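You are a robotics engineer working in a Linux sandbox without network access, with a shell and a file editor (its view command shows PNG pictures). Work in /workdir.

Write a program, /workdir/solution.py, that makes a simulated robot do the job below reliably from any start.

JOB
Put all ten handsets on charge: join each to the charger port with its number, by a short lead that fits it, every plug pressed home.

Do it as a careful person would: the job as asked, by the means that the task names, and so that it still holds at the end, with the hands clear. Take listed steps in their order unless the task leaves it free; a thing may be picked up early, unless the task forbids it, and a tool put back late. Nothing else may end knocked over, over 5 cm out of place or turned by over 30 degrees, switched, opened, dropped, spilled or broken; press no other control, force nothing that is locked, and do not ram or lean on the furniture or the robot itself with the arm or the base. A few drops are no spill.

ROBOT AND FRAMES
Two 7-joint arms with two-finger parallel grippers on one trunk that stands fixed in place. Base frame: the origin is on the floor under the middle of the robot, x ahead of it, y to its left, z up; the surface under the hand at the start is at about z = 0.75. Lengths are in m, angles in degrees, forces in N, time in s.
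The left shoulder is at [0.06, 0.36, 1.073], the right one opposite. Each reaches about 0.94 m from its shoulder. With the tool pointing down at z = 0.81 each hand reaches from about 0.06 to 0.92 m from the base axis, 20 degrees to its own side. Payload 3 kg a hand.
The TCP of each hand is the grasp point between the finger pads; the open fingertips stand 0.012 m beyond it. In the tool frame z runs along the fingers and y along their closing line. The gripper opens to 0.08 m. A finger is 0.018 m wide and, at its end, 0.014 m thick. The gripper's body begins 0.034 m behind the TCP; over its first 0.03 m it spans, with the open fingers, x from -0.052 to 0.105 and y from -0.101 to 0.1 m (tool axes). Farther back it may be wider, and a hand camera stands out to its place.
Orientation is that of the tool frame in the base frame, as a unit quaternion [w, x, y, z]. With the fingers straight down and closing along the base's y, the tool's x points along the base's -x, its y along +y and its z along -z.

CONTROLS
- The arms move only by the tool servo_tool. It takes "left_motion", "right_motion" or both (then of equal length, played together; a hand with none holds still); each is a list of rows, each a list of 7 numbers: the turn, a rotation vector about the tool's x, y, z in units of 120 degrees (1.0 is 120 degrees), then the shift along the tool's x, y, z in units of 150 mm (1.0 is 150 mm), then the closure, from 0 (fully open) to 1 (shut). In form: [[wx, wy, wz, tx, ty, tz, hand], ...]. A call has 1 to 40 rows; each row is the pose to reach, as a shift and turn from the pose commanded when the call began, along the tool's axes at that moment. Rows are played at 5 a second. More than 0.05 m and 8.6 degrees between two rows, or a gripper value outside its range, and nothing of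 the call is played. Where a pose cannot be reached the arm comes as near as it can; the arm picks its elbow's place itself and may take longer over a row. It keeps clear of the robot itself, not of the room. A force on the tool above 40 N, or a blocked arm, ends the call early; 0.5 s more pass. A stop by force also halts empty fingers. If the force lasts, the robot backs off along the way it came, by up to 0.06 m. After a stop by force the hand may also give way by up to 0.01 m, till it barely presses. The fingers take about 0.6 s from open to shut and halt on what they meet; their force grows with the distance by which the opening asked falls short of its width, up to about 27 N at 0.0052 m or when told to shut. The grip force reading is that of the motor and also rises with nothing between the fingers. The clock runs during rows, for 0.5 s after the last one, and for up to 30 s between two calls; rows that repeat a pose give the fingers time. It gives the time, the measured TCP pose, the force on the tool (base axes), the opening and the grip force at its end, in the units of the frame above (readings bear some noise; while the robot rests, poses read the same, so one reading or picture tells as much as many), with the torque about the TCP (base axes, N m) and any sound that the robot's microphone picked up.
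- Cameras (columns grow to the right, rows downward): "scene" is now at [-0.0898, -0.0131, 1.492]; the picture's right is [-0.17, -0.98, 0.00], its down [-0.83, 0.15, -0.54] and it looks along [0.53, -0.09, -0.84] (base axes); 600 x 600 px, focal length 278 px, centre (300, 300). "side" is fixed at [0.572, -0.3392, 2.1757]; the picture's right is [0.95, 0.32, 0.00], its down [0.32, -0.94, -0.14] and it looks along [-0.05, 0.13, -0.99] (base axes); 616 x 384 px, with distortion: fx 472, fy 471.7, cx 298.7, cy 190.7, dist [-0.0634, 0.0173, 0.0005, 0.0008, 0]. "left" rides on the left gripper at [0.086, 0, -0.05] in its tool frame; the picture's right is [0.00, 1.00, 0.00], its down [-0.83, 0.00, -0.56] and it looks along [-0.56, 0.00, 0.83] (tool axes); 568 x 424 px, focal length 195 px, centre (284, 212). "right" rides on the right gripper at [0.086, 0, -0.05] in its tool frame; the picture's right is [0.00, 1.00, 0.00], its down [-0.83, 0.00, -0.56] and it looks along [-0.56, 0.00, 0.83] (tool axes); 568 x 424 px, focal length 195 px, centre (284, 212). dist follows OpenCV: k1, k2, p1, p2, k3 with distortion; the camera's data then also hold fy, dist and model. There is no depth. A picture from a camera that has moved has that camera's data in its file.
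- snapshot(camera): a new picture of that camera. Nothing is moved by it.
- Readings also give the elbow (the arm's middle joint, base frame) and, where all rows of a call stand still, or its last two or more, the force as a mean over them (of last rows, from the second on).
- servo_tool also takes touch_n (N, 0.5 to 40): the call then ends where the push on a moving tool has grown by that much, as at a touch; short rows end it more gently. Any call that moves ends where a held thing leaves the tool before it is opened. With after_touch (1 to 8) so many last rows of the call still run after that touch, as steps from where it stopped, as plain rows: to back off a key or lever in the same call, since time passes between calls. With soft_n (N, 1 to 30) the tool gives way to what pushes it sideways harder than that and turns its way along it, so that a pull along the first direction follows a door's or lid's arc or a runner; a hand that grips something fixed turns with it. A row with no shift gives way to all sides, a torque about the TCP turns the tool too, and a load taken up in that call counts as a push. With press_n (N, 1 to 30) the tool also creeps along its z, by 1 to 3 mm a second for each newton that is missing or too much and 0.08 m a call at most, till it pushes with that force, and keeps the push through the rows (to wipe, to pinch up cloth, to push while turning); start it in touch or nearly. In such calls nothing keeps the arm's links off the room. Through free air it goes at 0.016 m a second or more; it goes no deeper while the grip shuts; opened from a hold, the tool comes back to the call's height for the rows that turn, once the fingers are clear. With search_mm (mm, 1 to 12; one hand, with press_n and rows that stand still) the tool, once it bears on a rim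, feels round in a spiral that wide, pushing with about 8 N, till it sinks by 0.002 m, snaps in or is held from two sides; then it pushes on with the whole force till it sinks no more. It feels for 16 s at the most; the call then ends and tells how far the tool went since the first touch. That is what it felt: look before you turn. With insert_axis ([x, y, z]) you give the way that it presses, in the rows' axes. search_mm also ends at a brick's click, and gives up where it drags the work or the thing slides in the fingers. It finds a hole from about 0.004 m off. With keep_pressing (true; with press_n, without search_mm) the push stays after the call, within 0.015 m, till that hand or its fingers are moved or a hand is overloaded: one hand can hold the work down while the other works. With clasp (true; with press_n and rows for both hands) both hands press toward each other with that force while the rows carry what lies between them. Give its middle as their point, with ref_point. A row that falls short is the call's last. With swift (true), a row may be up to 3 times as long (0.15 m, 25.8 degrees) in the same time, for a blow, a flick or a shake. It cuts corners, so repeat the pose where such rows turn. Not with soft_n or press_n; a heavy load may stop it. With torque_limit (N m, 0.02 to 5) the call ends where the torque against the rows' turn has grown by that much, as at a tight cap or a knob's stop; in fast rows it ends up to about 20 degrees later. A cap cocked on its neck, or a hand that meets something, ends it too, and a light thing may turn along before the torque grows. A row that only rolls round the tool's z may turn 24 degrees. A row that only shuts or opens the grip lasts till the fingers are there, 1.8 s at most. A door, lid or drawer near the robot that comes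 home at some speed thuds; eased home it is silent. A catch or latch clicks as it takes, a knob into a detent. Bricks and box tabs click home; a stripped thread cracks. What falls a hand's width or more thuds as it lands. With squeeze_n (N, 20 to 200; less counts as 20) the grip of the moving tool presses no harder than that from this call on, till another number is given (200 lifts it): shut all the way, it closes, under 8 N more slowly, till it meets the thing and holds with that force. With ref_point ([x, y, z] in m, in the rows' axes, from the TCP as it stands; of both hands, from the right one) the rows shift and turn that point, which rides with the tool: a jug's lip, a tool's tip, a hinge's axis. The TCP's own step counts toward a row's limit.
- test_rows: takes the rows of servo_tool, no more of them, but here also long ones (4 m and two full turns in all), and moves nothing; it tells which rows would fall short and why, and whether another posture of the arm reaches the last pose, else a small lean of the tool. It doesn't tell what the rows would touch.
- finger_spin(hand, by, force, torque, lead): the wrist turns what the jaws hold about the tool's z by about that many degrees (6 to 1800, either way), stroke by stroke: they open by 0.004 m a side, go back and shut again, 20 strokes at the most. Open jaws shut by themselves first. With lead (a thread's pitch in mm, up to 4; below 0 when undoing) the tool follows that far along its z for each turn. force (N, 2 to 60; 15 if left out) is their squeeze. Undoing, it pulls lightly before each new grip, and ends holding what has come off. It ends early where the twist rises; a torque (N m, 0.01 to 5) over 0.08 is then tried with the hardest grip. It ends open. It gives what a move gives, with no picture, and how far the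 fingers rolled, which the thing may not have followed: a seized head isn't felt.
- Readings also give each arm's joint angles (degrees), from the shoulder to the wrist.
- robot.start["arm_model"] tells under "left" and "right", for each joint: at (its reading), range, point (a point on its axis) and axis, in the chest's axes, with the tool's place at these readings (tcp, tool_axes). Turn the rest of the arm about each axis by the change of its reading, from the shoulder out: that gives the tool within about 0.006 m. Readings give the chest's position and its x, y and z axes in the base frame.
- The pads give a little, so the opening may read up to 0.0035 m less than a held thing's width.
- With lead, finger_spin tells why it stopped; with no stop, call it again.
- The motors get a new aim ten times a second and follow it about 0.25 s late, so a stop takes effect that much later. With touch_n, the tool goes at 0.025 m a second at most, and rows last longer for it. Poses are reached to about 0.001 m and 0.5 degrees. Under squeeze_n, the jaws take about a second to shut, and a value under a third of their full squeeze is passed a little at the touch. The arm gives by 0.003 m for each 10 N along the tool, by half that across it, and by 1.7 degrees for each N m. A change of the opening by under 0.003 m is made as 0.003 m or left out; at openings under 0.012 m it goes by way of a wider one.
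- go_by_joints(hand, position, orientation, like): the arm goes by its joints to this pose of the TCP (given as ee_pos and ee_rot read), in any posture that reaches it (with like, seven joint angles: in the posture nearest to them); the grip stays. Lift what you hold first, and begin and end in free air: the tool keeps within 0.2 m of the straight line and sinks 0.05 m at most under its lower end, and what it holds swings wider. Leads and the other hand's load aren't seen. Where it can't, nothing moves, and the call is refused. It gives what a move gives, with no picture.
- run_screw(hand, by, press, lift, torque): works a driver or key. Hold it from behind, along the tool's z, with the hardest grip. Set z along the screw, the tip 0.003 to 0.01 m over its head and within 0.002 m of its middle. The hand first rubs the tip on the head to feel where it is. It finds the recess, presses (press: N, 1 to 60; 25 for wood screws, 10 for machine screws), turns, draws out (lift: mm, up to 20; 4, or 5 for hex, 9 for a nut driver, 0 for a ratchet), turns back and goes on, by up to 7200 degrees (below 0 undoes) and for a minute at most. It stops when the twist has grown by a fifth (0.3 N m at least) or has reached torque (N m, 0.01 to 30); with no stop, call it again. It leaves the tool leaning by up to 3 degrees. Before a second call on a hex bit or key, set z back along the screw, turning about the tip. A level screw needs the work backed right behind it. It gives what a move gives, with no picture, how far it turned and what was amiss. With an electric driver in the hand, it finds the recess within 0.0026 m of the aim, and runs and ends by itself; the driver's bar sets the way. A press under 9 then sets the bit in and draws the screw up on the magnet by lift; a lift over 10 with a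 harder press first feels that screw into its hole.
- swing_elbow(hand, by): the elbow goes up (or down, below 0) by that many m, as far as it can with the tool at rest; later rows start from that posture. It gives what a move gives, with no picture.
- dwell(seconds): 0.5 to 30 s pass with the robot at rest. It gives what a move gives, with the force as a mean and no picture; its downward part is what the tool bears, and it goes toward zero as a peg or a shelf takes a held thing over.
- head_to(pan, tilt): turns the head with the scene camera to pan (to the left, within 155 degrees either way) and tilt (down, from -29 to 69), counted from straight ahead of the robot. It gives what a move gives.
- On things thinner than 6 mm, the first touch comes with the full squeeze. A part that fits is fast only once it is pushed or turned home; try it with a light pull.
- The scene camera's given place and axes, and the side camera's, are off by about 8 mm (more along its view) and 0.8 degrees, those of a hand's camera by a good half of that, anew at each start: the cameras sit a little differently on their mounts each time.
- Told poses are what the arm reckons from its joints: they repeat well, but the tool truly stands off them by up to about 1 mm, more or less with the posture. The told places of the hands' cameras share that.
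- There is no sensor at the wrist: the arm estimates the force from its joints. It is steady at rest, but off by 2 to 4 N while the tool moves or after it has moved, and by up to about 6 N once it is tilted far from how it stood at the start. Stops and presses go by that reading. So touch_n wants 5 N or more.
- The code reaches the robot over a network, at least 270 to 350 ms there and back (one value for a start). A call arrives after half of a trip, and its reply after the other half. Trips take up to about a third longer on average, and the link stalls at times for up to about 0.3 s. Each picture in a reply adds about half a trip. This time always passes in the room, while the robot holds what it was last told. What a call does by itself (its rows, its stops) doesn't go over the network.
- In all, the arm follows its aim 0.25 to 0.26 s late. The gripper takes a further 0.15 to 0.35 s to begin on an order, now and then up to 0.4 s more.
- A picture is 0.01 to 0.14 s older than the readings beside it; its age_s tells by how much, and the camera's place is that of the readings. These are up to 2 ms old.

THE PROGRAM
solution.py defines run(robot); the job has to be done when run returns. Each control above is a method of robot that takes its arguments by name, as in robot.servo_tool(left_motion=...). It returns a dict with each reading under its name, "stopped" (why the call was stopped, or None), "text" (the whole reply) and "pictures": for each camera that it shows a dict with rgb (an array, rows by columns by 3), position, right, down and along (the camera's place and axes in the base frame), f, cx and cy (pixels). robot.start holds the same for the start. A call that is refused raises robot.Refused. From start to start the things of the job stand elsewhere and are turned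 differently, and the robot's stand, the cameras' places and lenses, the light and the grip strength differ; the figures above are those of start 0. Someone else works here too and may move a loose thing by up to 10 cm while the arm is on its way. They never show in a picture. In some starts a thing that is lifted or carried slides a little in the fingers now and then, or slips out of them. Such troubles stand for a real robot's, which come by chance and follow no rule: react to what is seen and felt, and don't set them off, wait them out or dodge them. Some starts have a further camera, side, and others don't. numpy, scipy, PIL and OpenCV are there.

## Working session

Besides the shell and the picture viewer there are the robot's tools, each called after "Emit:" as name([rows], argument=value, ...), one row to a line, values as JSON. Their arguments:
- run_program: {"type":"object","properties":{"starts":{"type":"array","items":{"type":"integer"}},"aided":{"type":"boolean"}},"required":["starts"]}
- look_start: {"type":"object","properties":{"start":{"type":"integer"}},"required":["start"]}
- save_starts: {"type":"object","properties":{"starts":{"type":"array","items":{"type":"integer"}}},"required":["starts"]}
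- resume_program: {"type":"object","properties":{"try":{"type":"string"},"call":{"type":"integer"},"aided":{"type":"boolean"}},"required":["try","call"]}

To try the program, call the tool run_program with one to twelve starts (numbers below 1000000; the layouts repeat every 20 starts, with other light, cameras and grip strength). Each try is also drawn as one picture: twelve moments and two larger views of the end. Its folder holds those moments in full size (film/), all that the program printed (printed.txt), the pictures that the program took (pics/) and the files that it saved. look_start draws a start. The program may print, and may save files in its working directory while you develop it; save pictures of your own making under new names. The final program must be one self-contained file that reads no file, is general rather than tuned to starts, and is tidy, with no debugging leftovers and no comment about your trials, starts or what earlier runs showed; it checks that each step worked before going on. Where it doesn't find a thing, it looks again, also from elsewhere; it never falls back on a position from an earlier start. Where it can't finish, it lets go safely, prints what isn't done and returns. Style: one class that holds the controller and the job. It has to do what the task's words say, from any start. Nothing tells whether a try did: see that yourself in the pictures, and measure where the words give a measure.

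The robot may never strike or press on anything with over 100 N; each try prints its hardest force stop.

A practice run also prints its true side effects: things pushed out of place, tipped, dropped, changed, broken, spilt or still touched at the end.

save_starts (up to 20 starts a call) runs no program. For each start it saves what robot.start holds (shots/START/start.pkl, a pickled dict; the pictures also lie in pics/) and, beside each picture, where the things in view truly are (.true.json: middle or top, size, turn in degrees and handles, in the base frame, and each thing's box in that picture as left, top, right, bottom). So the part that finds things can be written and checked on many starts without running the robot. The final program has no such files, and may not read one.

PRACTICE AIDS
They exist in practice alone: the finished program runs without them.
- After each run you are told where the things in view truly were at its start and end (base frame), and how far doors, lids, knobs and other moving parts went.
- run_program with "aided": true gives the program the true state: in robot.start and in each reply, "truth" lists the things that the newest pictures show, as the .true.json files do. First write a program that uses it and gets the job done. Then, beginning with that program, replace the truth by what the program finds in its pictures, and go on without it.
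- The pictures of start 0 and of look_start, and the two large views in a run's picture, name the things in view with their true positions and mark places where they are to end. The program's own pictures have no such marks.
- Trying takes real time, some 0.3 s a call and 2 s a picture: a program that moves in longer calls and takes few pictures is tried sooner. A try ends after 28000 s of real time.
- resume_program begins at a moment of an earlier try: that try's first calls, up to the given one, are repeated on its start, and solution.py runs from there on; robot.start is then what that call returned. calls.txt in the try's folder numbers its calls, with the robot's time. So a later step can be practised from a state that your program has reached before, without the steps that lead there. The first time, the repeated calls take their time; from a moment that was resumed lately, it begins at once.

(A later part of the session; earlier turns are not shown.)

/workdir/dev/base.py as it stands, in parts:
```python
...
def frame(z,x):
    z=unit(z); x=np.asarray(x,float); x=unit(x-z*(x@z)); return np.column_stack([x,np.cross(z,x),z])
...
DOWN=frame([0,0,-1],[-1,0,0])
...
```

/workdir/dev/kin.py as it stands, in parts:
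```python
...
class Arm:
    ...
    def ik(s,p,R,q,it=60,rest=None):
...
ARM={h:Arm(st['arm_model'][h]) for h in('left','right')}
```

View /workdir/tmp/m.png

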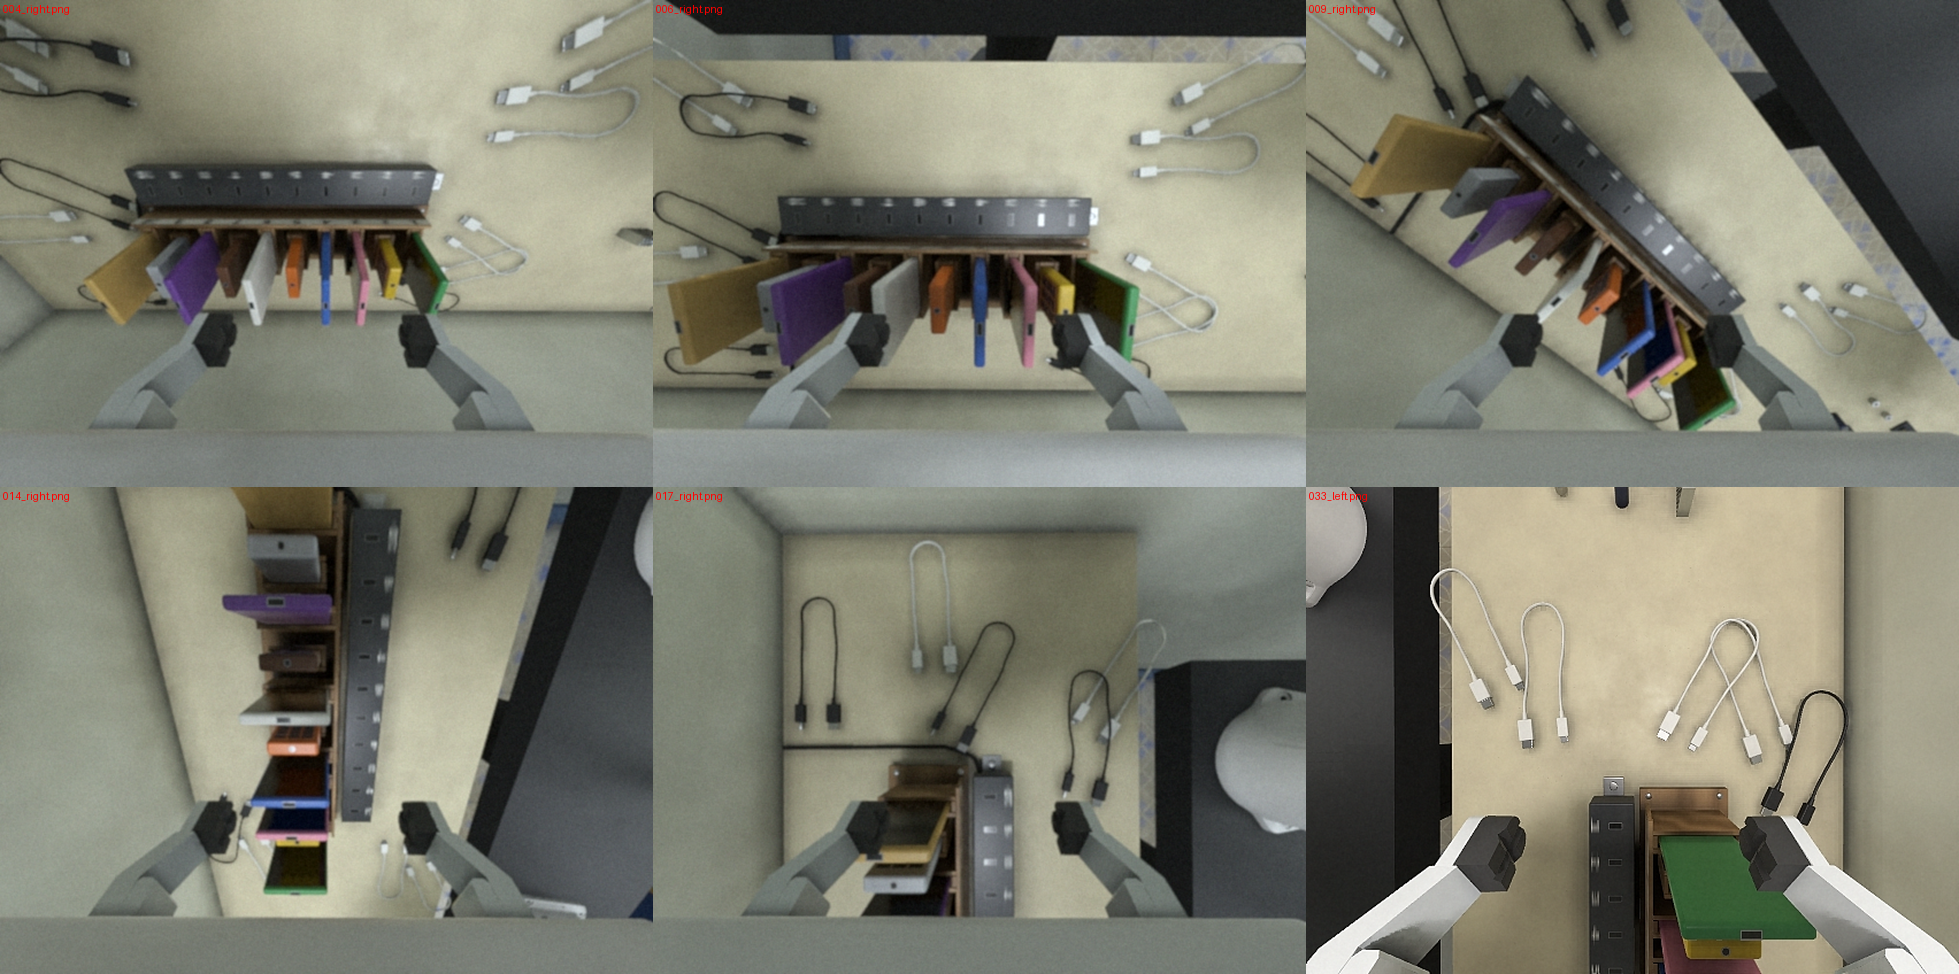

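View /workdir/tmp/m2.png

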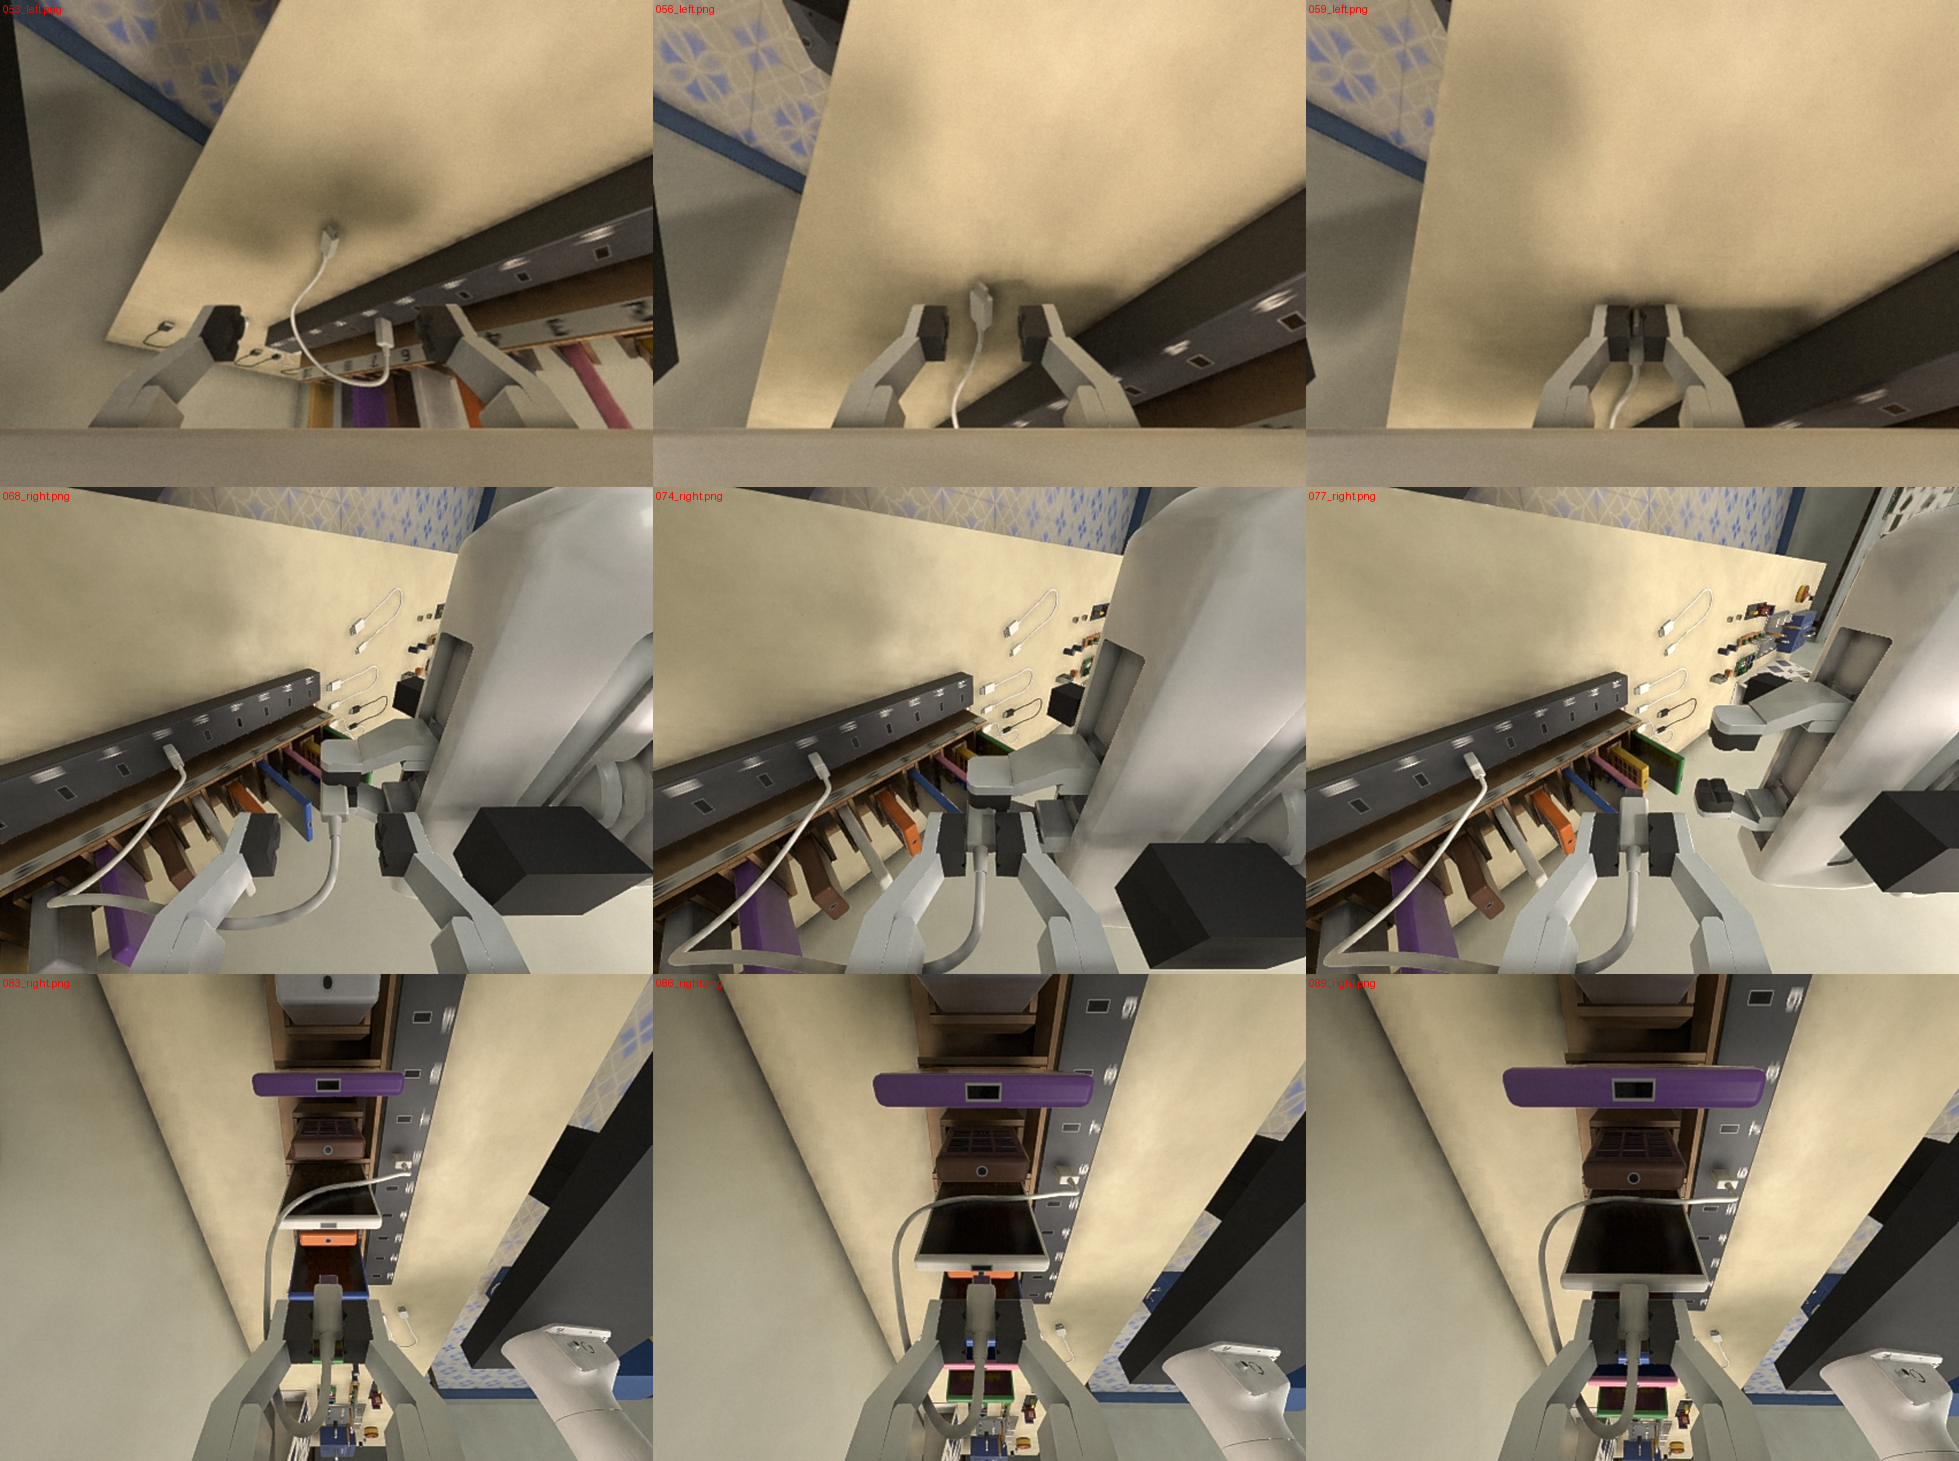

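```bash
cd /workdir
python3 - <<'E'
import pickle,numpy as np,cv2,json
rows=[]
for s in range(20):
    st=pickle.load(open(f'shots/{s}/start.pkl','rb'))
    rows.append(np.hstack([st['pictures'][h]['rgb'][240:350,150:420] for h in('left','right')]))
W=np.vstack([np.hstack(rows[i:i+3]+[rows[0]*0]*(3-len(rows[i:i+3]))) for i in range(0,20,3)])
cv2.imwrite('tmp/m.png',cv2.resize(W[...,::-1],None,fx=1.2,fy=1.2))
st=pickle.load(open('shots/0/start.pkl','rb'))
print(st.keys()); print(st['arm_model']['left']); print({k:v for k,v in st['pictures']['left'].items() if k!='rgb'})
for s in range(20):
    st=pickle.load(open(f'shots/{s}/start.pkl','rb'))
    t=json.load(open(f'shots/{s}/pics/000_scene.true.json'))
    t=t if isinstance(t,list) else t['things']
    print(s,st['chest position'],st['chest axes'][0],sorted({x['centre'][2] for x in t if 'plug' in x['name']}))
E
grep -h " q \[" runs/009_start1/printed.txt runs/008_start0/printed.txt | cut -c1-200 | awk '{print $1,$(NF-6),$(NF-5),$(NF-4),$(NF-3),$(NF-2),$(NF-1),$NF}' | head -40
```

```text
dict_keys(['stopped', 'text', 't', 'left_ee_pos', 'left_ee_rot', 'left_force', 'left_wrist_torque', 'left_gripper_width', 'left_finger_force', 'left_joint angles', 'left_elbow', 'right_ee_pos', 'right_ee_rot', 'right_force', 'right_wrist_torque', 'right_gripper_width', 'right_finger_force', 'right_joint angles', 'right_elbow', 'chest position', 'chest axes', 'head pan, tilt', 'pictures', 'arm_model'])
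{'at': [18.1, -9.86, 5.44, 130.21, 1.07, 59.59, 22.86], 'range': [[-164.0, 164.0], [-99.0, 99.0], [-164.0, 164.0], [6.0, 174.0], [-164.0, 164.0], [-33.0, 179.0], [-209.0, 119.0]], 'point': [[0.06, 0.36, 0.0], [0.06, 0.36, 0.0], [0.0086, 0.3768, 0.3113], [0.083, 0.3442, 0.3254], [0.426, 0.1976, 0.2023], [0.426, 0.1976, 0.2023], [0.5071, 0.1633, 0.0953]], 'axis': [[0.0, 0.0, -1.0], [0.3107, 0.9505, 0.0], [0.1628, -0.0532, -0.9852], [0.398, 0.9172, 0.0162], [-0.7945, 0.3358, 0.5059], [0.3894, 0.9211, 0.0002], [-0.0004, 0.0, 1.0]], 'slides': [False, False, False, False, False, False, False], 'tcp': [0.5071, 0.1633, -0.0047], 'tool_axes': [[-1.0, 0.0009, -0.0004], [0.0009, 1.0, 0.0], [0.0004, 0.0, -1.0]]}
{'position': array([0.421 , 0.1638, 1.1193]), 'right': array([9.e-04, 1.e+00, 3.e-04]), 'down': array([ 8.262e-01, -8.000e-04,  5.633e-01]), 'along': array([ 5.633e-01, -3.000e-04, -8.262e-01]), 'f': 194.8, 'cx': 284.0, 'cy': 212.0, 'age_s': 0.045}
0 [0.0, -0.0002, 1.073] [1.0, -0.0002, 0.0] [0.753, 0.754]
1 [0.0, -0.0001, 1.0729] [1.0, 0.0, 0.0] [0.753, 0.754]
2 [-0.0, 0.0001, 1.0732] [1.0, -0.0002, 0.0] [0.753, 0.754]
3 [-0.0, -0.0001, 1.0731] [1.0, -0.0002, 0.0] [0.753, 0.754]
4 [0.0001, 0.0, 1.0729] [1.0, -0.0002, 0.0] [0.753, 0.754]
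5 [0.0001, 0.0001, 1.073] [1.0, 0.0, 0.0] [0.753, 0.754]
6 [-0.0001, -0.0, 1.0732] [1.0, -0.0002, 0.0] [0.753, 0.754]
7 [-0.0001, -0.0001, 1.0731] [1.0, -0.0002, 0.0] [0.753, 0.754]
8 [0.0001, -0.0, 1.0731] [1.0, -0.0002, 0.0] [0.753, 0.754]
9 [0.0001, -0.0, 1.0729] [1.0, 0.0, 0.0] [0.753, 0.754]
10 [0.0001, 0.0002, 1.073] [1.0, -0.0002, 0.0] [0.753, 0.754, 0.755]
11 [0.0001, 0.0001, 1.073] [1.0, 0.0, 0.0] [0.753, 0.754]
12 [-0.0, 0.0, 1.073] [1.0, -0.0002, 0.0] [0.753, 0.754]
13 [0.0, -0.0, 1.0731] [1.0, 0.0, 0.0] [0.753, 0.754, 0.755]
14 [-0.0, 0.0001, 1.073] [1.0, 0.0, 0.0] [0.753, 0.754]
15 [0.0001, -0.0001, 1.073] [1.0, -0.0002, 0.0] [0.753, 0.754, 0.755]
16 [0.0, -0.0, 1.0729] [1.0, -0.0002, 0.0] [0.753, 0.754]
17 [-0.0, -0.0, 1.0731] [1.0, -0.0002, 0.0] [0.753, 0.754]
18 [-0.0001, 0.0, 1.073] [1.0, 0.0, 0.0] [0.753, 0.754]
19 [-0.0, 0.0, 1.0732] [1.0, -0.0002, 0.0] [0.753, 0.754]
left [18.3, -36.0, -8.1, 155.7, -5.2, 60.0, 14.3]
right [-2.8, -32.3, 2.7, 153.4, 1.7, 58.9, -1.4]
right [9.6, -13.8, 26.3, 143.6, 8.0, 49.2, 30.0]
right [6.2, 10.7, 22.3, 119.4, 7.9, 72.6, 24.9]
right [6.1, -2.5, 23.6, 133.7, -3.4, 64.1, -13.6]
right [9.1, 0.3, 25.3, 132.7, 19.9, 51.8, 66.9]
right [7.0, -3.1, 23.1, 135.1, -11.8, 54.7, -53.1]
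right [-3.3, -9.7, 15.5, 151.7, -39.3, 52.9, -49.3]
right [-10.2, -32.9, 10.1, 153.5, 5.8, 58.9, -4.7]
left [34.7, 10.8, 17.8, 116.0, -4.1, 53.7, 54.7]
left [30.3, 30.0, 15.4, 91.4, 9.8, 77.6, 41.3]
left [39.0, 21.5, 11.3, 105.0, 14.9, 53.6, 85.7]
left [29.8, 18.2, 18.1, 106.8, -5.3, 72.0, 4.9]
left [27.2, 18.4, 21.5, 107.2, -16.4, 66.1, -33.5]
left [27.2, 13.0, 17.9, 121.8, -28.1, 73.9, -29.8]
left [8.8, -35.8, 1.4, 155.8, 1.1, 59.8, 9.5]
left [59.7, 29.7, -4.7, 126.4, 5.5, 24.4, -5.1]
left [60.5, 32.6, -5.2, 125.5, 7.4, 22.2, -6.9]
left [60.6, 32.6, -5.2, 125.5, 7.6, 22.2, -6.5]
left [53.2, 10.5, -1.1, 133.4, 0.5, 36.0, -38.5]
left [36.8, 5.2, 11.4, 135.0, 83.7, 27.8, -115.7]
right [26.0, -23.6, -5.8, 154.5, 57.8, 47.8, -20.2]
right [30.6, -13.9, -4.4, 153.2, 69.9, 41.9, -29.4]
right [31.6, -12.2, -3.6, 153.0, 72.9, 40.1, -31.5]
right [31.5, -11.9, -3.6, 152.6, 72.3, 40.5, -30.8]
left [36.8, 5.0, 11.3, 135.2, 84.2, 27.6, -116.6]
left [34.5, -1.1, 9.6, 140.6, 80.7, 30.8, -114.9]
left [24.1, -25.6, -4.9, 158.7, 59.9, 47.8, -113.4]
right [26.3, 7.8, -0.8, 124.2, -0.1, 48.2, -63.9]
right [26.1, 10.9, -0.5, 126.2, 0.1, 42.5, -64.5]
right [26.0, 12.1, -0.2, 126.7, -0.2, 40.5, -64.1]
right [25.4, 1.8, 0.4, 120.6, -0.2, 56.9, -64.2]
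```

View /workdir/tmp/m.png

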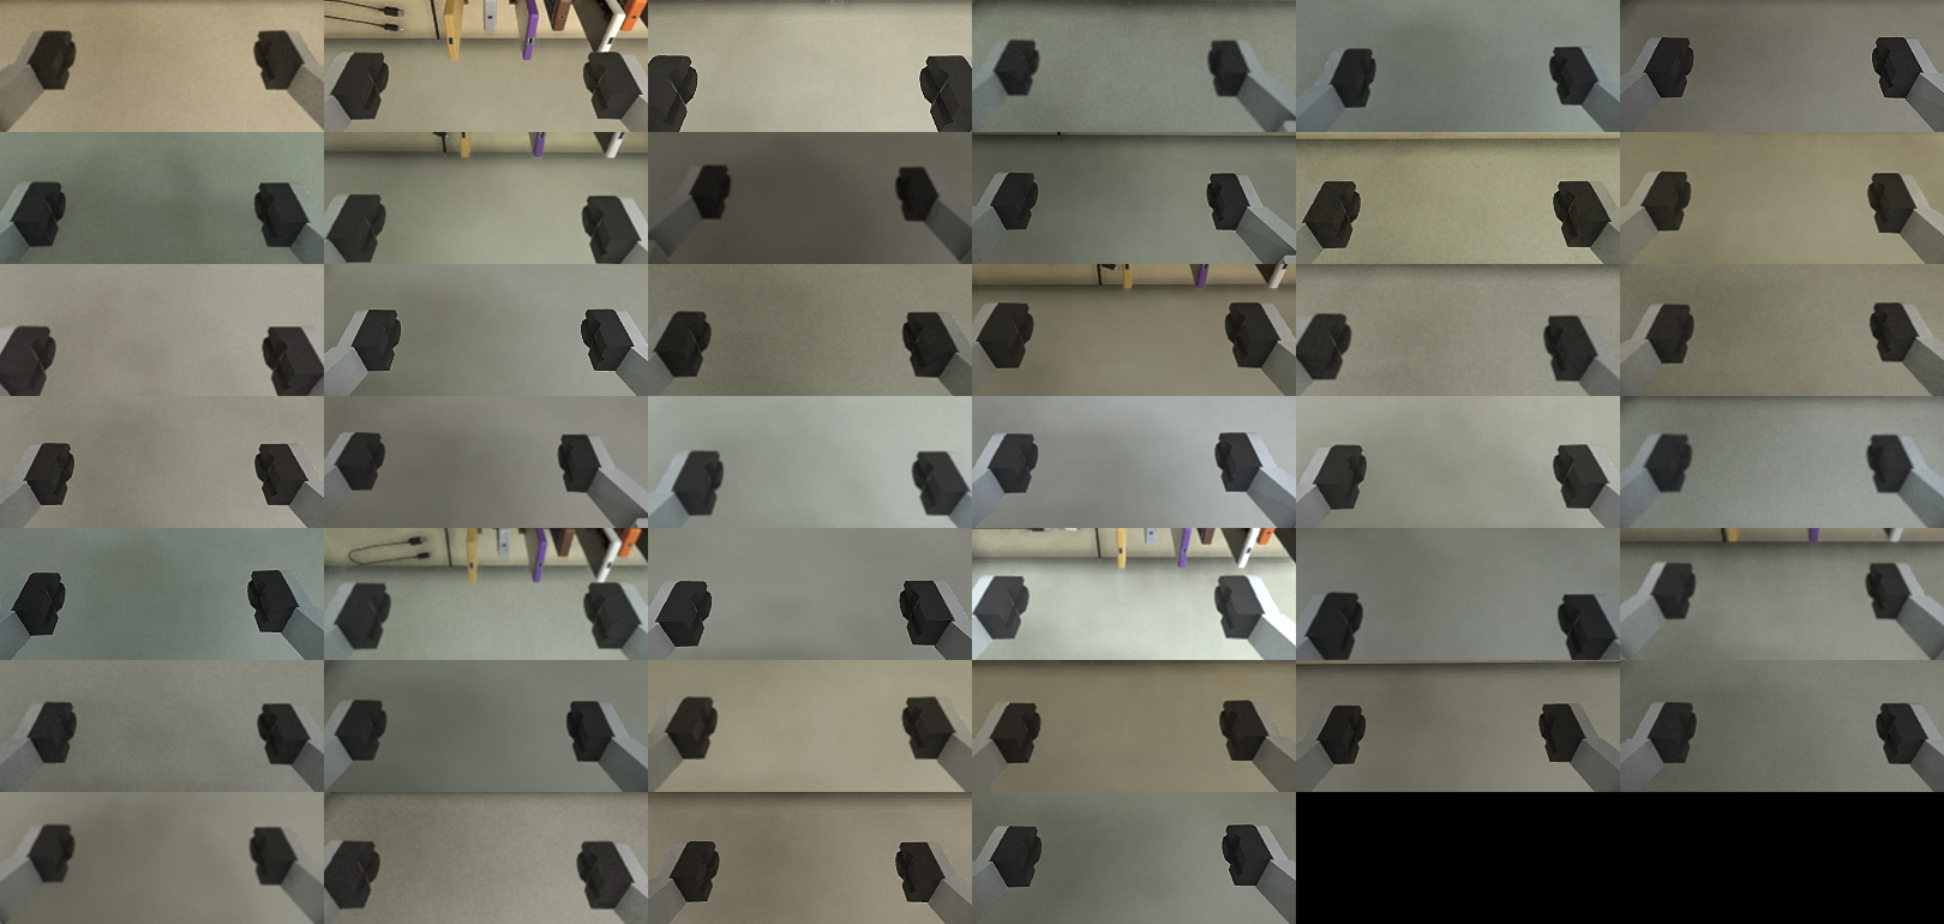

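```bash
cd /workdir; cat > tmp/reach.py <<'E'
import sys; sys.path.insert(0,'dev')
from kin import *; from base import *
REST={'left':np.radians([15,-10,10,135,0,55,15]),'right':np.radians([15,-10,10,135,0,55,15])}
def ev(h,p,R):
    best=None
    for j7 in(15,-90):
        q0=REST[h].copy(); q0[6]=np.radians(j7)
        q,e=ARM[h].ik(np.array(p),R,q0,it=50)
        if best is None or e<best[1]-1e-3: best=(q,e)
    q,e=best
    return ('  X ' if e>2e-3 else '%4d'%np.degrees(q[3])),np.degrees(q).round()
print(ARM['right'].lim*57.3, ARM['right'].ax.round(2))
f=np.radians(20); RP=frame([np.sin(f),0,-np.cos(f)],[-1,0,0])
ys=[0.13,0.07,0,-0.07,-0.14,-0.21,-0.28,-0.34]
print('y',ys)
for name,dx,z,R in(('port',0,0.802,RP),('portup',-0.05,0.90,RP),('sock',0.077,0.925,DOWN),('sockup',0.10,0.99,DOWN),('pick x',-0.11,0.763,DOWN),('pick out',-0.14,0.763,None),('pick in',-0.14,0.763,0)):
  for x in(0.40,0.48,0.56):
    out=[]
    for h in('left','right'):
        sg=1 if h=='left' else -1
        Rr=frame([0,0,-1],[0,sg,0]) if R is None else frame([0,0,-1],[0,-sg,0]) if R is 0 else R
        out.append(''.join(ev(h,[x+dx,y,z],Rr)[0] for y in ys))
    print('%-9s'%name,x,' L',out[0],'   R',out[1])
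E
python3 -W ignore tmp/reach.py
```

```text
[[-164.01208047  164.01208047]
 [ -99.00729248   99.00729248]
 [-164.01208047  164.01208047]
 [   6.00044197  174.01281708]
 [-164.01208047  164.01208047]
 [ -33.00243083  179.01318539]
 [-209.01539523  119.00876571]] [[ 0.    0.    1.  ]
 [-0.15  0.99  0.  ]
 [-0.3  -0.05  0.95]
 [-0.28  0.96 -0.04]
 [ 0.73  0.19 -0.66]
 [-0.24  0.97  0.  ]
 [-0.    0.   -1.  ]]
y [0.13, 0.07, 0, -0.07, -0.14, -0.21, -0.28, -0.34]
port      0.4  L   X  144 137 128 117 104  87  68    R  119 128 137 144  X  161 168 173
port      0.48  L  140 136 129 120 108  94  76  51    R  110 120 129 136 141 144 152 159
port      0.56  L  133 127 119 109  97  81  58  X     R   99 109 119 127 134 140 144 146
portup    0.4  L  170 161 149 137 124 110  94  76    R  126 137 149 161 171  X   X   X 
portup    0.48  L  157 149 140 129 117 103  85  65    R  119 129 140 149 158 166 171 173
portup    0.56  L  144 138 129 119 107  92  73  44    R  109 119 129 138 145 151 156 158
sock      0.4  L  141 135 126 115 103  87  65  X     R  105 115 126 135 142 147 150 152
sock      0.48  L  127 121 112 101  87  68  X   X     R   90 101 112 121 127 132 136 137
sock      0.56  L  110 104  95  83  65  X   X   X     R   68  83  95 104 111 116 119 120
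sockup    0.4  L  134 128 120 109  96  79  53  X     R   98 109 120 128 135 140 143 144
sockup    0.48  L  120 114 105  93  79  56  X   X     R   81  93 105 114 120 125 128 129
sockup    0.56  L  102  96  86  72  50  X   X   X     R   54  72  86  96 103 108 111 112
pick x    0.4  L  165 157 147 136 123 109  92  74    R  125 136 147 157 166 173  X   X 
pick x    0.48  L  155 148 139 128 116 101  83  61    R  117 128 139 148 156 162 166 168
pick x    0.56  L  143 137 128 117 105  90  69  26    R  107 117 128 137 144 150 153 154
pick out  0.4  L  169 160 150 138 126 111  95  77    R  128 138 150 160 170  X   X   X 
pick out  0.48  L  159 152 142 131 119 104  87  66    R  120 131 142 152 160 166 171 172
pick out  0.56  L  148 141 132 121 109  94  75  47    R  111 121 132 141 149 154 158 160
pick in   0.4  L  168 159 148 136 125 111  94  76    R  127 136 148 159 169  X   X   X 
pick in   0.48  L  159 151 141 130 118 104  86  66    R  120 130 141 151 160 167 171 172
pick in   0.56  L  148 141 132 121 108  94  74  47    R  110 121 132 141 149 154 158 159
```

```bash
cd /workdir; cat > tmp/v1.py <<'E'
import pickle,numpy as np,cv2
def load(s,n):
    import glob
    return pickle.load(open(glob.glob(f'/workdir/runs/009_start{s}/{n}_*.pkl')[0],'rb'))
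def ortho(d,x0,x1,y0,y1,z,res):
    X,Y=np.meshgrid(np.arange(x1,x0,-res),np.arange(y1,y0,-res),indexing='ij')
    R=np.column_stack([d['right'],d['down'],d['along']])
    q=(np.dstack([X,Y,X*0+z])-d['position'])@R
    uv=(q[...,:2]/q[...,2:]*d['f']+[d['cx']-.5,d['cy']-.5]).astype(np.float32)
    return cv2.remap(d['rgb'],uv[...,0],uv[...,1],cv2.INTER_CUBIC)
if __name__=='__main__':
  rows=[]
  for s in(1,3,7,13):
    r=[]
    for n,(y0,y1) in((13,(0.02,0.34)),(7,(-0.64,-0.32))):
        o=ortho(load(s,n),0.2,0.8,y0,y1,0.755,0.00125)
        L=np.log(o.astype(np.float32)+8)
        bg=np.log(cv2.medianBlur(o,41).astype(np.float32)+8)
        D=L-bg
        g=lambda a,k:np.repeat(np.clip(128+a*k,0,255).astype(np.uint8)[...,None],3,2)
        r+=[o,g(D[...,2],300),g(D[...,2]-(D[...,0]+D[...,1])/2,600)]
    rows.append(np.hstack(r))
  cv2.imwrite('tmp/m.png',np.vstack(rows)[...,::-1])
E
python3 tmp/v1.py
```

```text
(no output)
```

View /workdir/tmp/m.png

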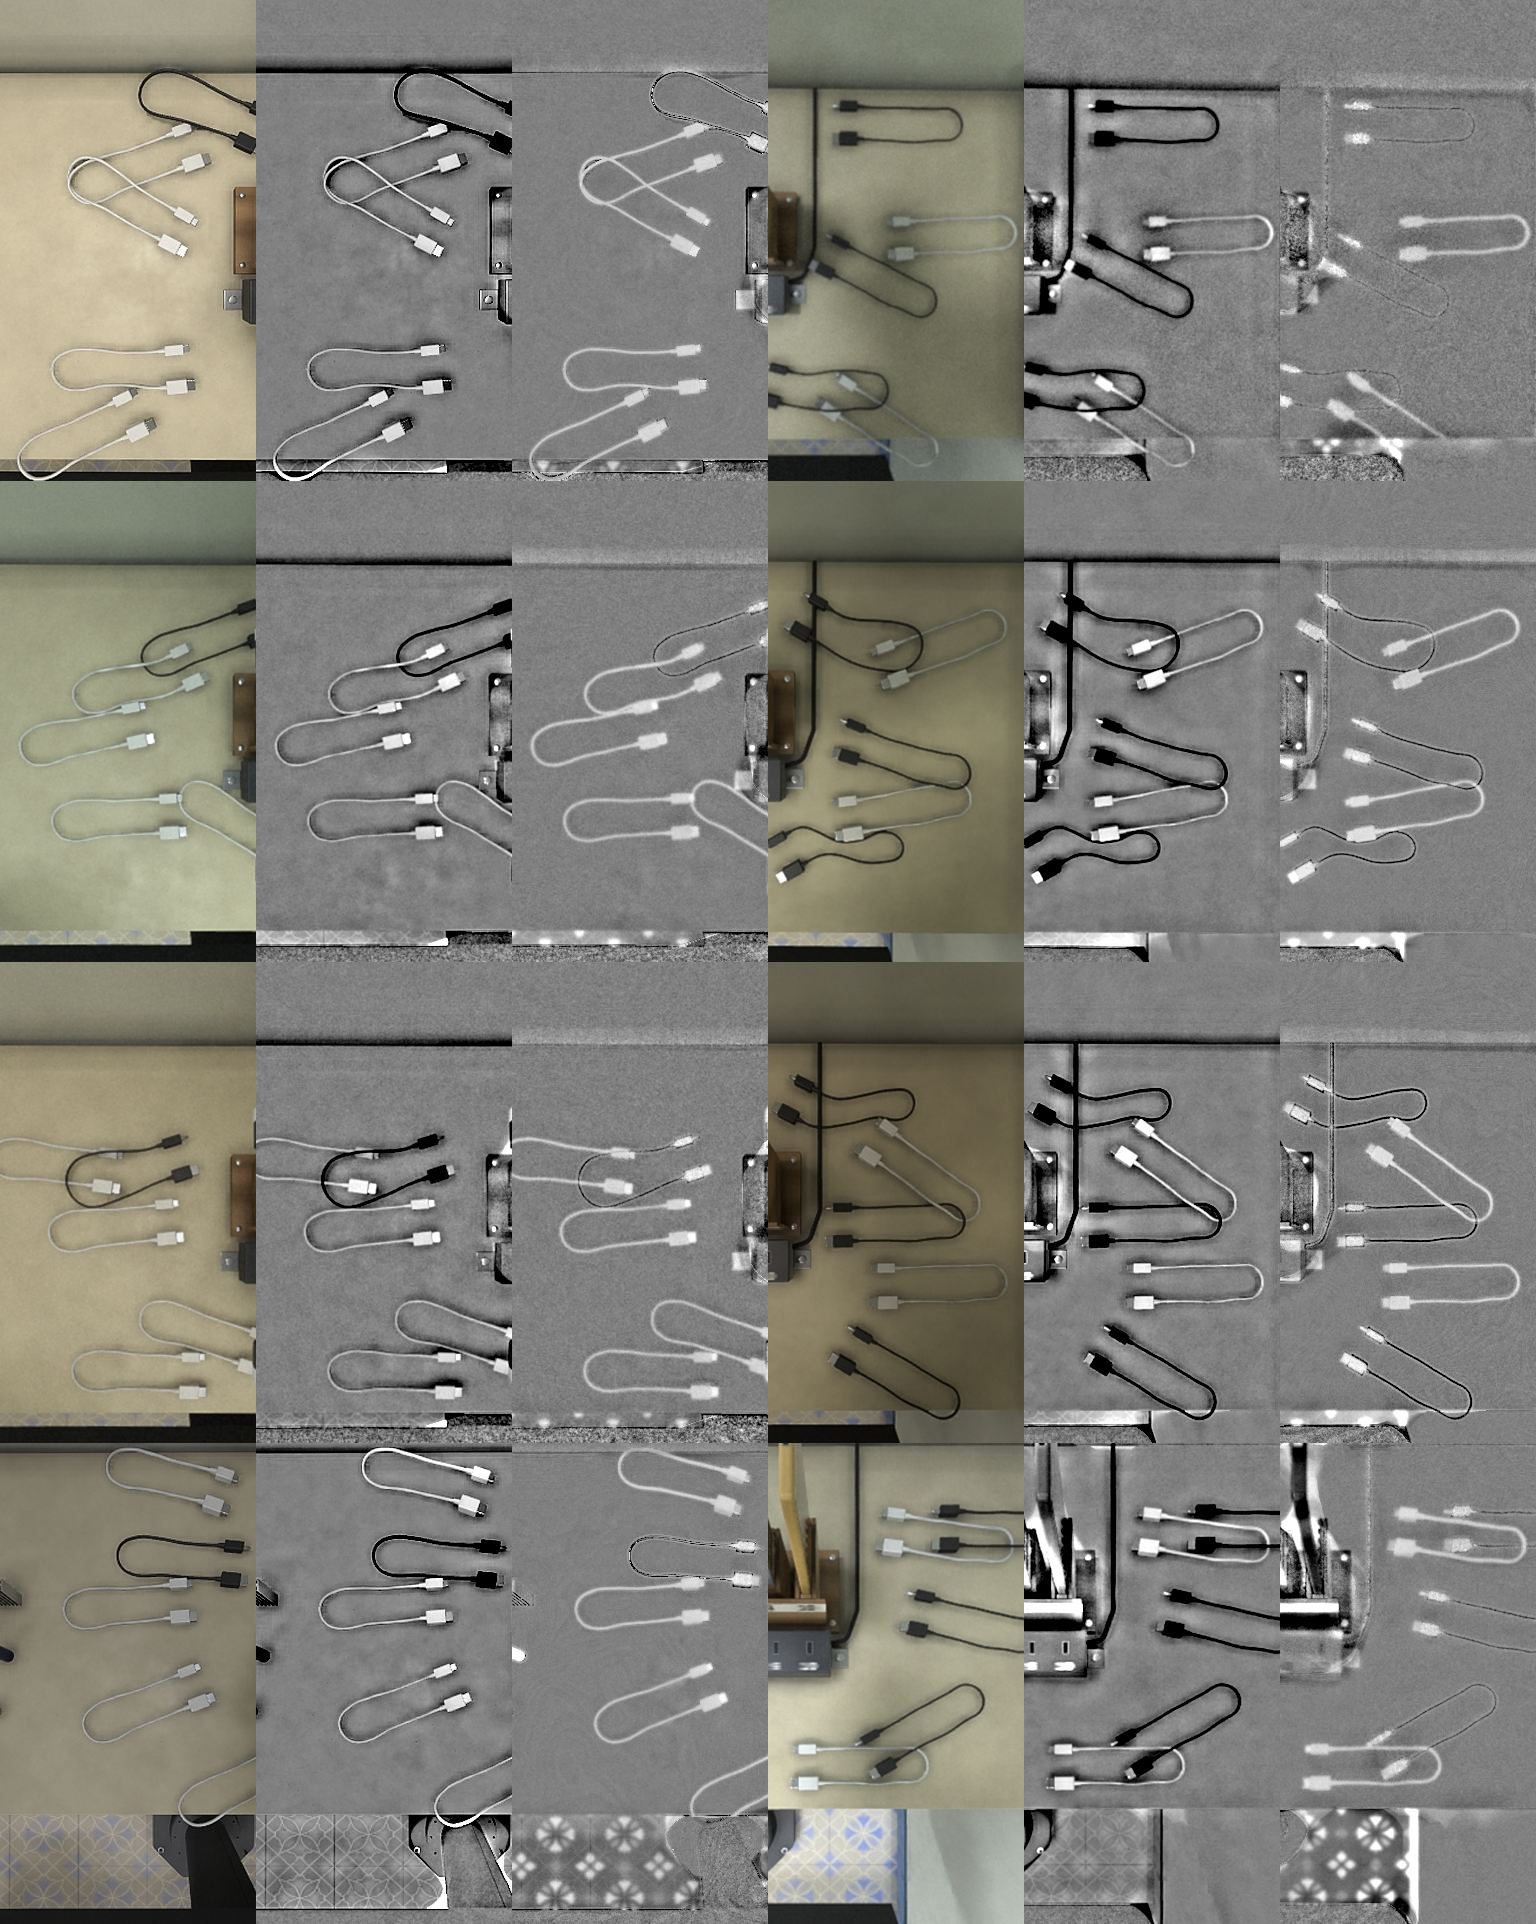

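```bash
mkdir -p /workdir/src; cd /workdir; cat > tmp/v2.py <<'E'
import sys; sys.path.insert(0,'/workdir/tmp')
from v1 import *
import json
def pads(rgb):
    g=cv2.GaussianBlur(rgb.astype(np.float32).mean(2),(0,0),0.7)
    out=[]
    for c0,c1 in((135,250),(318,433)):
        w=g[250:365,c0:c1]
        b=cv2.blur(w,(15,15)); r,c=np.unravel_index(b.argmin(),b.shape)
        lo=b[r,c]; hi=np.median(w)
        n,lab=cv2.connectedComponents(cv2.morphologyEx((w<lo+0.4*(hi-lo)).astype(np.uint8),cv2.MORPH_OPEN,np.ones((5,5))))
        m=cv2.morphologyEx((lab==lab[r,c]).astype(np.uint8),cv2.MORPH_CLOSE,np.ones((5,5)))
        rr,cc=np.nonzero(m); out.append([cc.mean()+c0+.5,rr.mean()+250.5,len(rr)])
    return np.array(out)
if __name__=='__main__':
    A=[]
    for s in range(20):
        st=pickle.load(open(f'shots/{s}/start.pkl','rb'))
        for h in('left','right'):
            p=pads(st['pictures'][h]['rgb']); sep=p[1,0]-p[0,0]
            A.append([p[:,0].mean()-284,p[:,1].mean()-212,sep,p[1,1]-p[0,1],*(p[:,2]/sep**2*1000)])
    A=np.array(A); np.set_printoptions(precision=2,suppress=True,linewidth=150)
    print(A[:8]); print(A.mean(0),A.std(0)); print((A[:,1]/A[:,2]).std())
    for s in(1,3,4,7,8,13):
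        for ns in(range(2,8),range(8,14)):
            ims=[load(s,n)['rgb'] for n in ns]
            print(s,pads(ims[0]).ravel(),pads(np.median(ims,0)).ravel()-pads(ims[0]).ravel())
    t=json.load(open('shots/1/pics/000_scene.true.json')); print(t if isinstance(t,dict) and 0 else (t[:3] if isinstance(t,list) else t['things'][:3]))
E
python3 tmp/v2.py; grep -h TRUTH runs/00[678]_start0/printed.txt | head -20
```

```text
[[  3.84  77.44 187.01   0.11  39.83  41.32]
 [  1.19  98.96 206.81  -0.21  44.05  44.59]
 [ -0.05 106.99 241.96   0.18  47.81  47.91]
 [ -8.42  84.37 174.99   0.86  39.55  38.5 ]
 [  5.6   91.74 181.38  -1.46  40.    41.25]
 [  1.94  83.59 187.24  -0.1   41.67  43.15]
 [ -0.62  96.55 199.42   0.85  42.97  42.57]
 [ -0.79 108.66 209.     1.62  44.41  43.43]]
[  0.17  89.93 195.64  -2.17  41.49  40.4 ] [ 6.07  9.38 17.35 10.95  3.56  7.98]
0.04513742324827968
1 [ 188.43  294.56 1284.    364.66  287.51 1574.  ] [  -0.2     1.2   -43.     -1.46    9.33 -401.  ]
1 [ 163.05  318.7  2807.    404.86  319.04 2794.  ] [  0.02   0.18 -19.    -0.19  -0.03 -32.  ]
3 [ 178.58  319.63 1916.    387.71  321.47 1900.  ] [ 0.12  0.18  6.   -0.01  0.02 -6.  ]
3 [ 183.72  307.93 1700.    381.64  296.9  2254.  ] [   0.15    0.13  -24.      1.17   11.73 -607.  ]
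4 [ 187.77  294.1  1500.    363.82  287.51 1661.  ] [  -1.02    2.85 -175.     -1.57    9.95 -452.  ]
4 [ 203.58  288.73 1120.    373.3   283.47 1499.  ] [  -0.36    0.96  -61.     -0.51    7.71 -395.  ]
7 [ 179.98  296.95 1961.    381.26  291.01 2198.  ] [  -0.8     2.11 -152.      1.03    7.86 -449.  ]
7 [ 180.6   306.31 1797.    382.39  296.23 2294.  ] [   0.13    0.24  -34.      0.84   10.7  -593.  ]
8 [ 196.57  277.27 3553.    360.66  284.59 2762.  ] [   -4.58     2.68  -697.      16.32    11.8  -1341.  ]
8 [ 185.84  284.53 4095.    361.6   292.9  3129.  ] [  -12.02    23.8  -2276.      11.19    12.61 -1091.  ]
13 [ 172.29  283.94 3436.    371.54  305.55 1545.  ] [    4.33    21.58 -1741.       0.04     0.1      6.  ]
13 [ 194.95  316.73 9461.    380.51  310.23 1728.  ] [  -13.18    -5.72 -7733.      -0.28    -0.09   -32.  ]
[{'name': 'short white lead', 'centre': [0.577, 0.189, 0.753], 'corners': [[0.62, 0.13, 0.753], [0.573, 0.242, 0.755], [0.543, 0.231, 0.753], [0.58, 0.118, 0.754]], 'top_z': 0.755, 'box': [189, 297, 225, 319]}, {'name': 'wide white plug', 'centre': [0.587, 0.1, 0.754], 'size': [0.008, 0.016, 0.041], 'yaw': -139.0, 'tilt': 90, 'foot_top_z': [0.75, 0.758], 'box': [225, 300, 236, 306]}, {'name': 'narrow white plug', 'centre': [0.626, 0.114, 0.753], 'size': [0.007, 0.012, 0.036], 'yaw': -115.0, 'tilt': 90, 'foot_top_z': [0.75, 0.757]}]
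   TRUTH {'name': 'wide white plug', 'centre': [0.481, -0.122, 0.806], 'yaw': 90.0, 'tilt': 0}
   TRUTH {'name': 'wide white plug', 'centre': [0.482, -0.122, 0.79], 'yaw': 90.0, 'tilt': 1}
   TRUTH {'name': 'wide white plug', 'centre': [0.482, -0.122, 0.79], 'yaw': 90.0, 'tilt': 0}
   TRUTH {'name': 'narrow white plug', 'centre': [0.385, -0.096, 0.757], 'yaw': -146.0, 'tilt': 90}
   TRUTH {'name': 'wide white plug', 'centre': [0.482, -0.122, 0.79], 'yaw': 90.0, 'tilt': 0}
   TRUTH {'name': 'narrow white plug', 'centre': [0.385, -0.096, 0.757], 'yaw': -146.0, 'tilt': 90}
   TRUTH {'name': 'wide white plug', 'centre': [0.482, -0.122, 0.79], 'yaw': 90.0, 'tilt': 0}
   TRUTH {'name': 'narrow white plug', 'centre': [0.385, -0.096, 0.757], 'yaw': -146.0, 'tilt': 90}
   TRUTH {'name': 'wide white plug', 'centre': [0.482, -0.122, 0.79], 'yaw': 90.0, 'tilt': 0}
   TRUTH {'name': 'narrow white plug', 'centre': [0.385, -0.096, 0.756], 'yaw': -146.0, 'tilt': 90}
   TRUTH {'name': 'wide white plug', 'centre': [0.482, -0.122, 0.79], 'yaw': 90.0, 'tilt': 0}
   TRUTH {'name': 'narrow white plug', 'centre': [0.38, -0.063, 0.894], 'yaw': -180.0, 'tilt': 90}
   TRUTH {'name': 'wide white plug', 'centre': [0.482, -0.122, 0.79], 'yaw': 90.0, 'tilt': 0}
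   TRUTH {'name': 'narrow white plug', 'centre': [0.42, -0.088, 0.968], 'yaw': -180.0, 'tilt': 46}
   TRUTH {'name': 'wide white plug', 'centre': [0.482, -0.122, 0.79], 'yaw': 90.0, 'tilt': 0}
   TRUTH {'name': 'narrow white plug', 'centre': [0.558, -0.122, 0.926], 'yaw': -90.0, 'tilt': 1}
   TRUTH {'name': 'wide white plug', 'centre': [0.482, -0.122, 0.79], 'yaw': 90.0, 'tilt': 0}
   TRUTH {'name': 'narrow white plug', 'centre': [0.557, -0.12, 0.914], 'yaw': -90.0, 'tilt': 1}
   TRUTH {'name': 'wide white plug', 'centre': [0.5, -0.107, 0.797], 'yaw': 86.0, 'tilt': 42}
   TRUTH {'name': 'narrow white plug', 'centre': [0.649, -0.109, 0.91], 'yaw': -92.0, 'tilt': 8}
```

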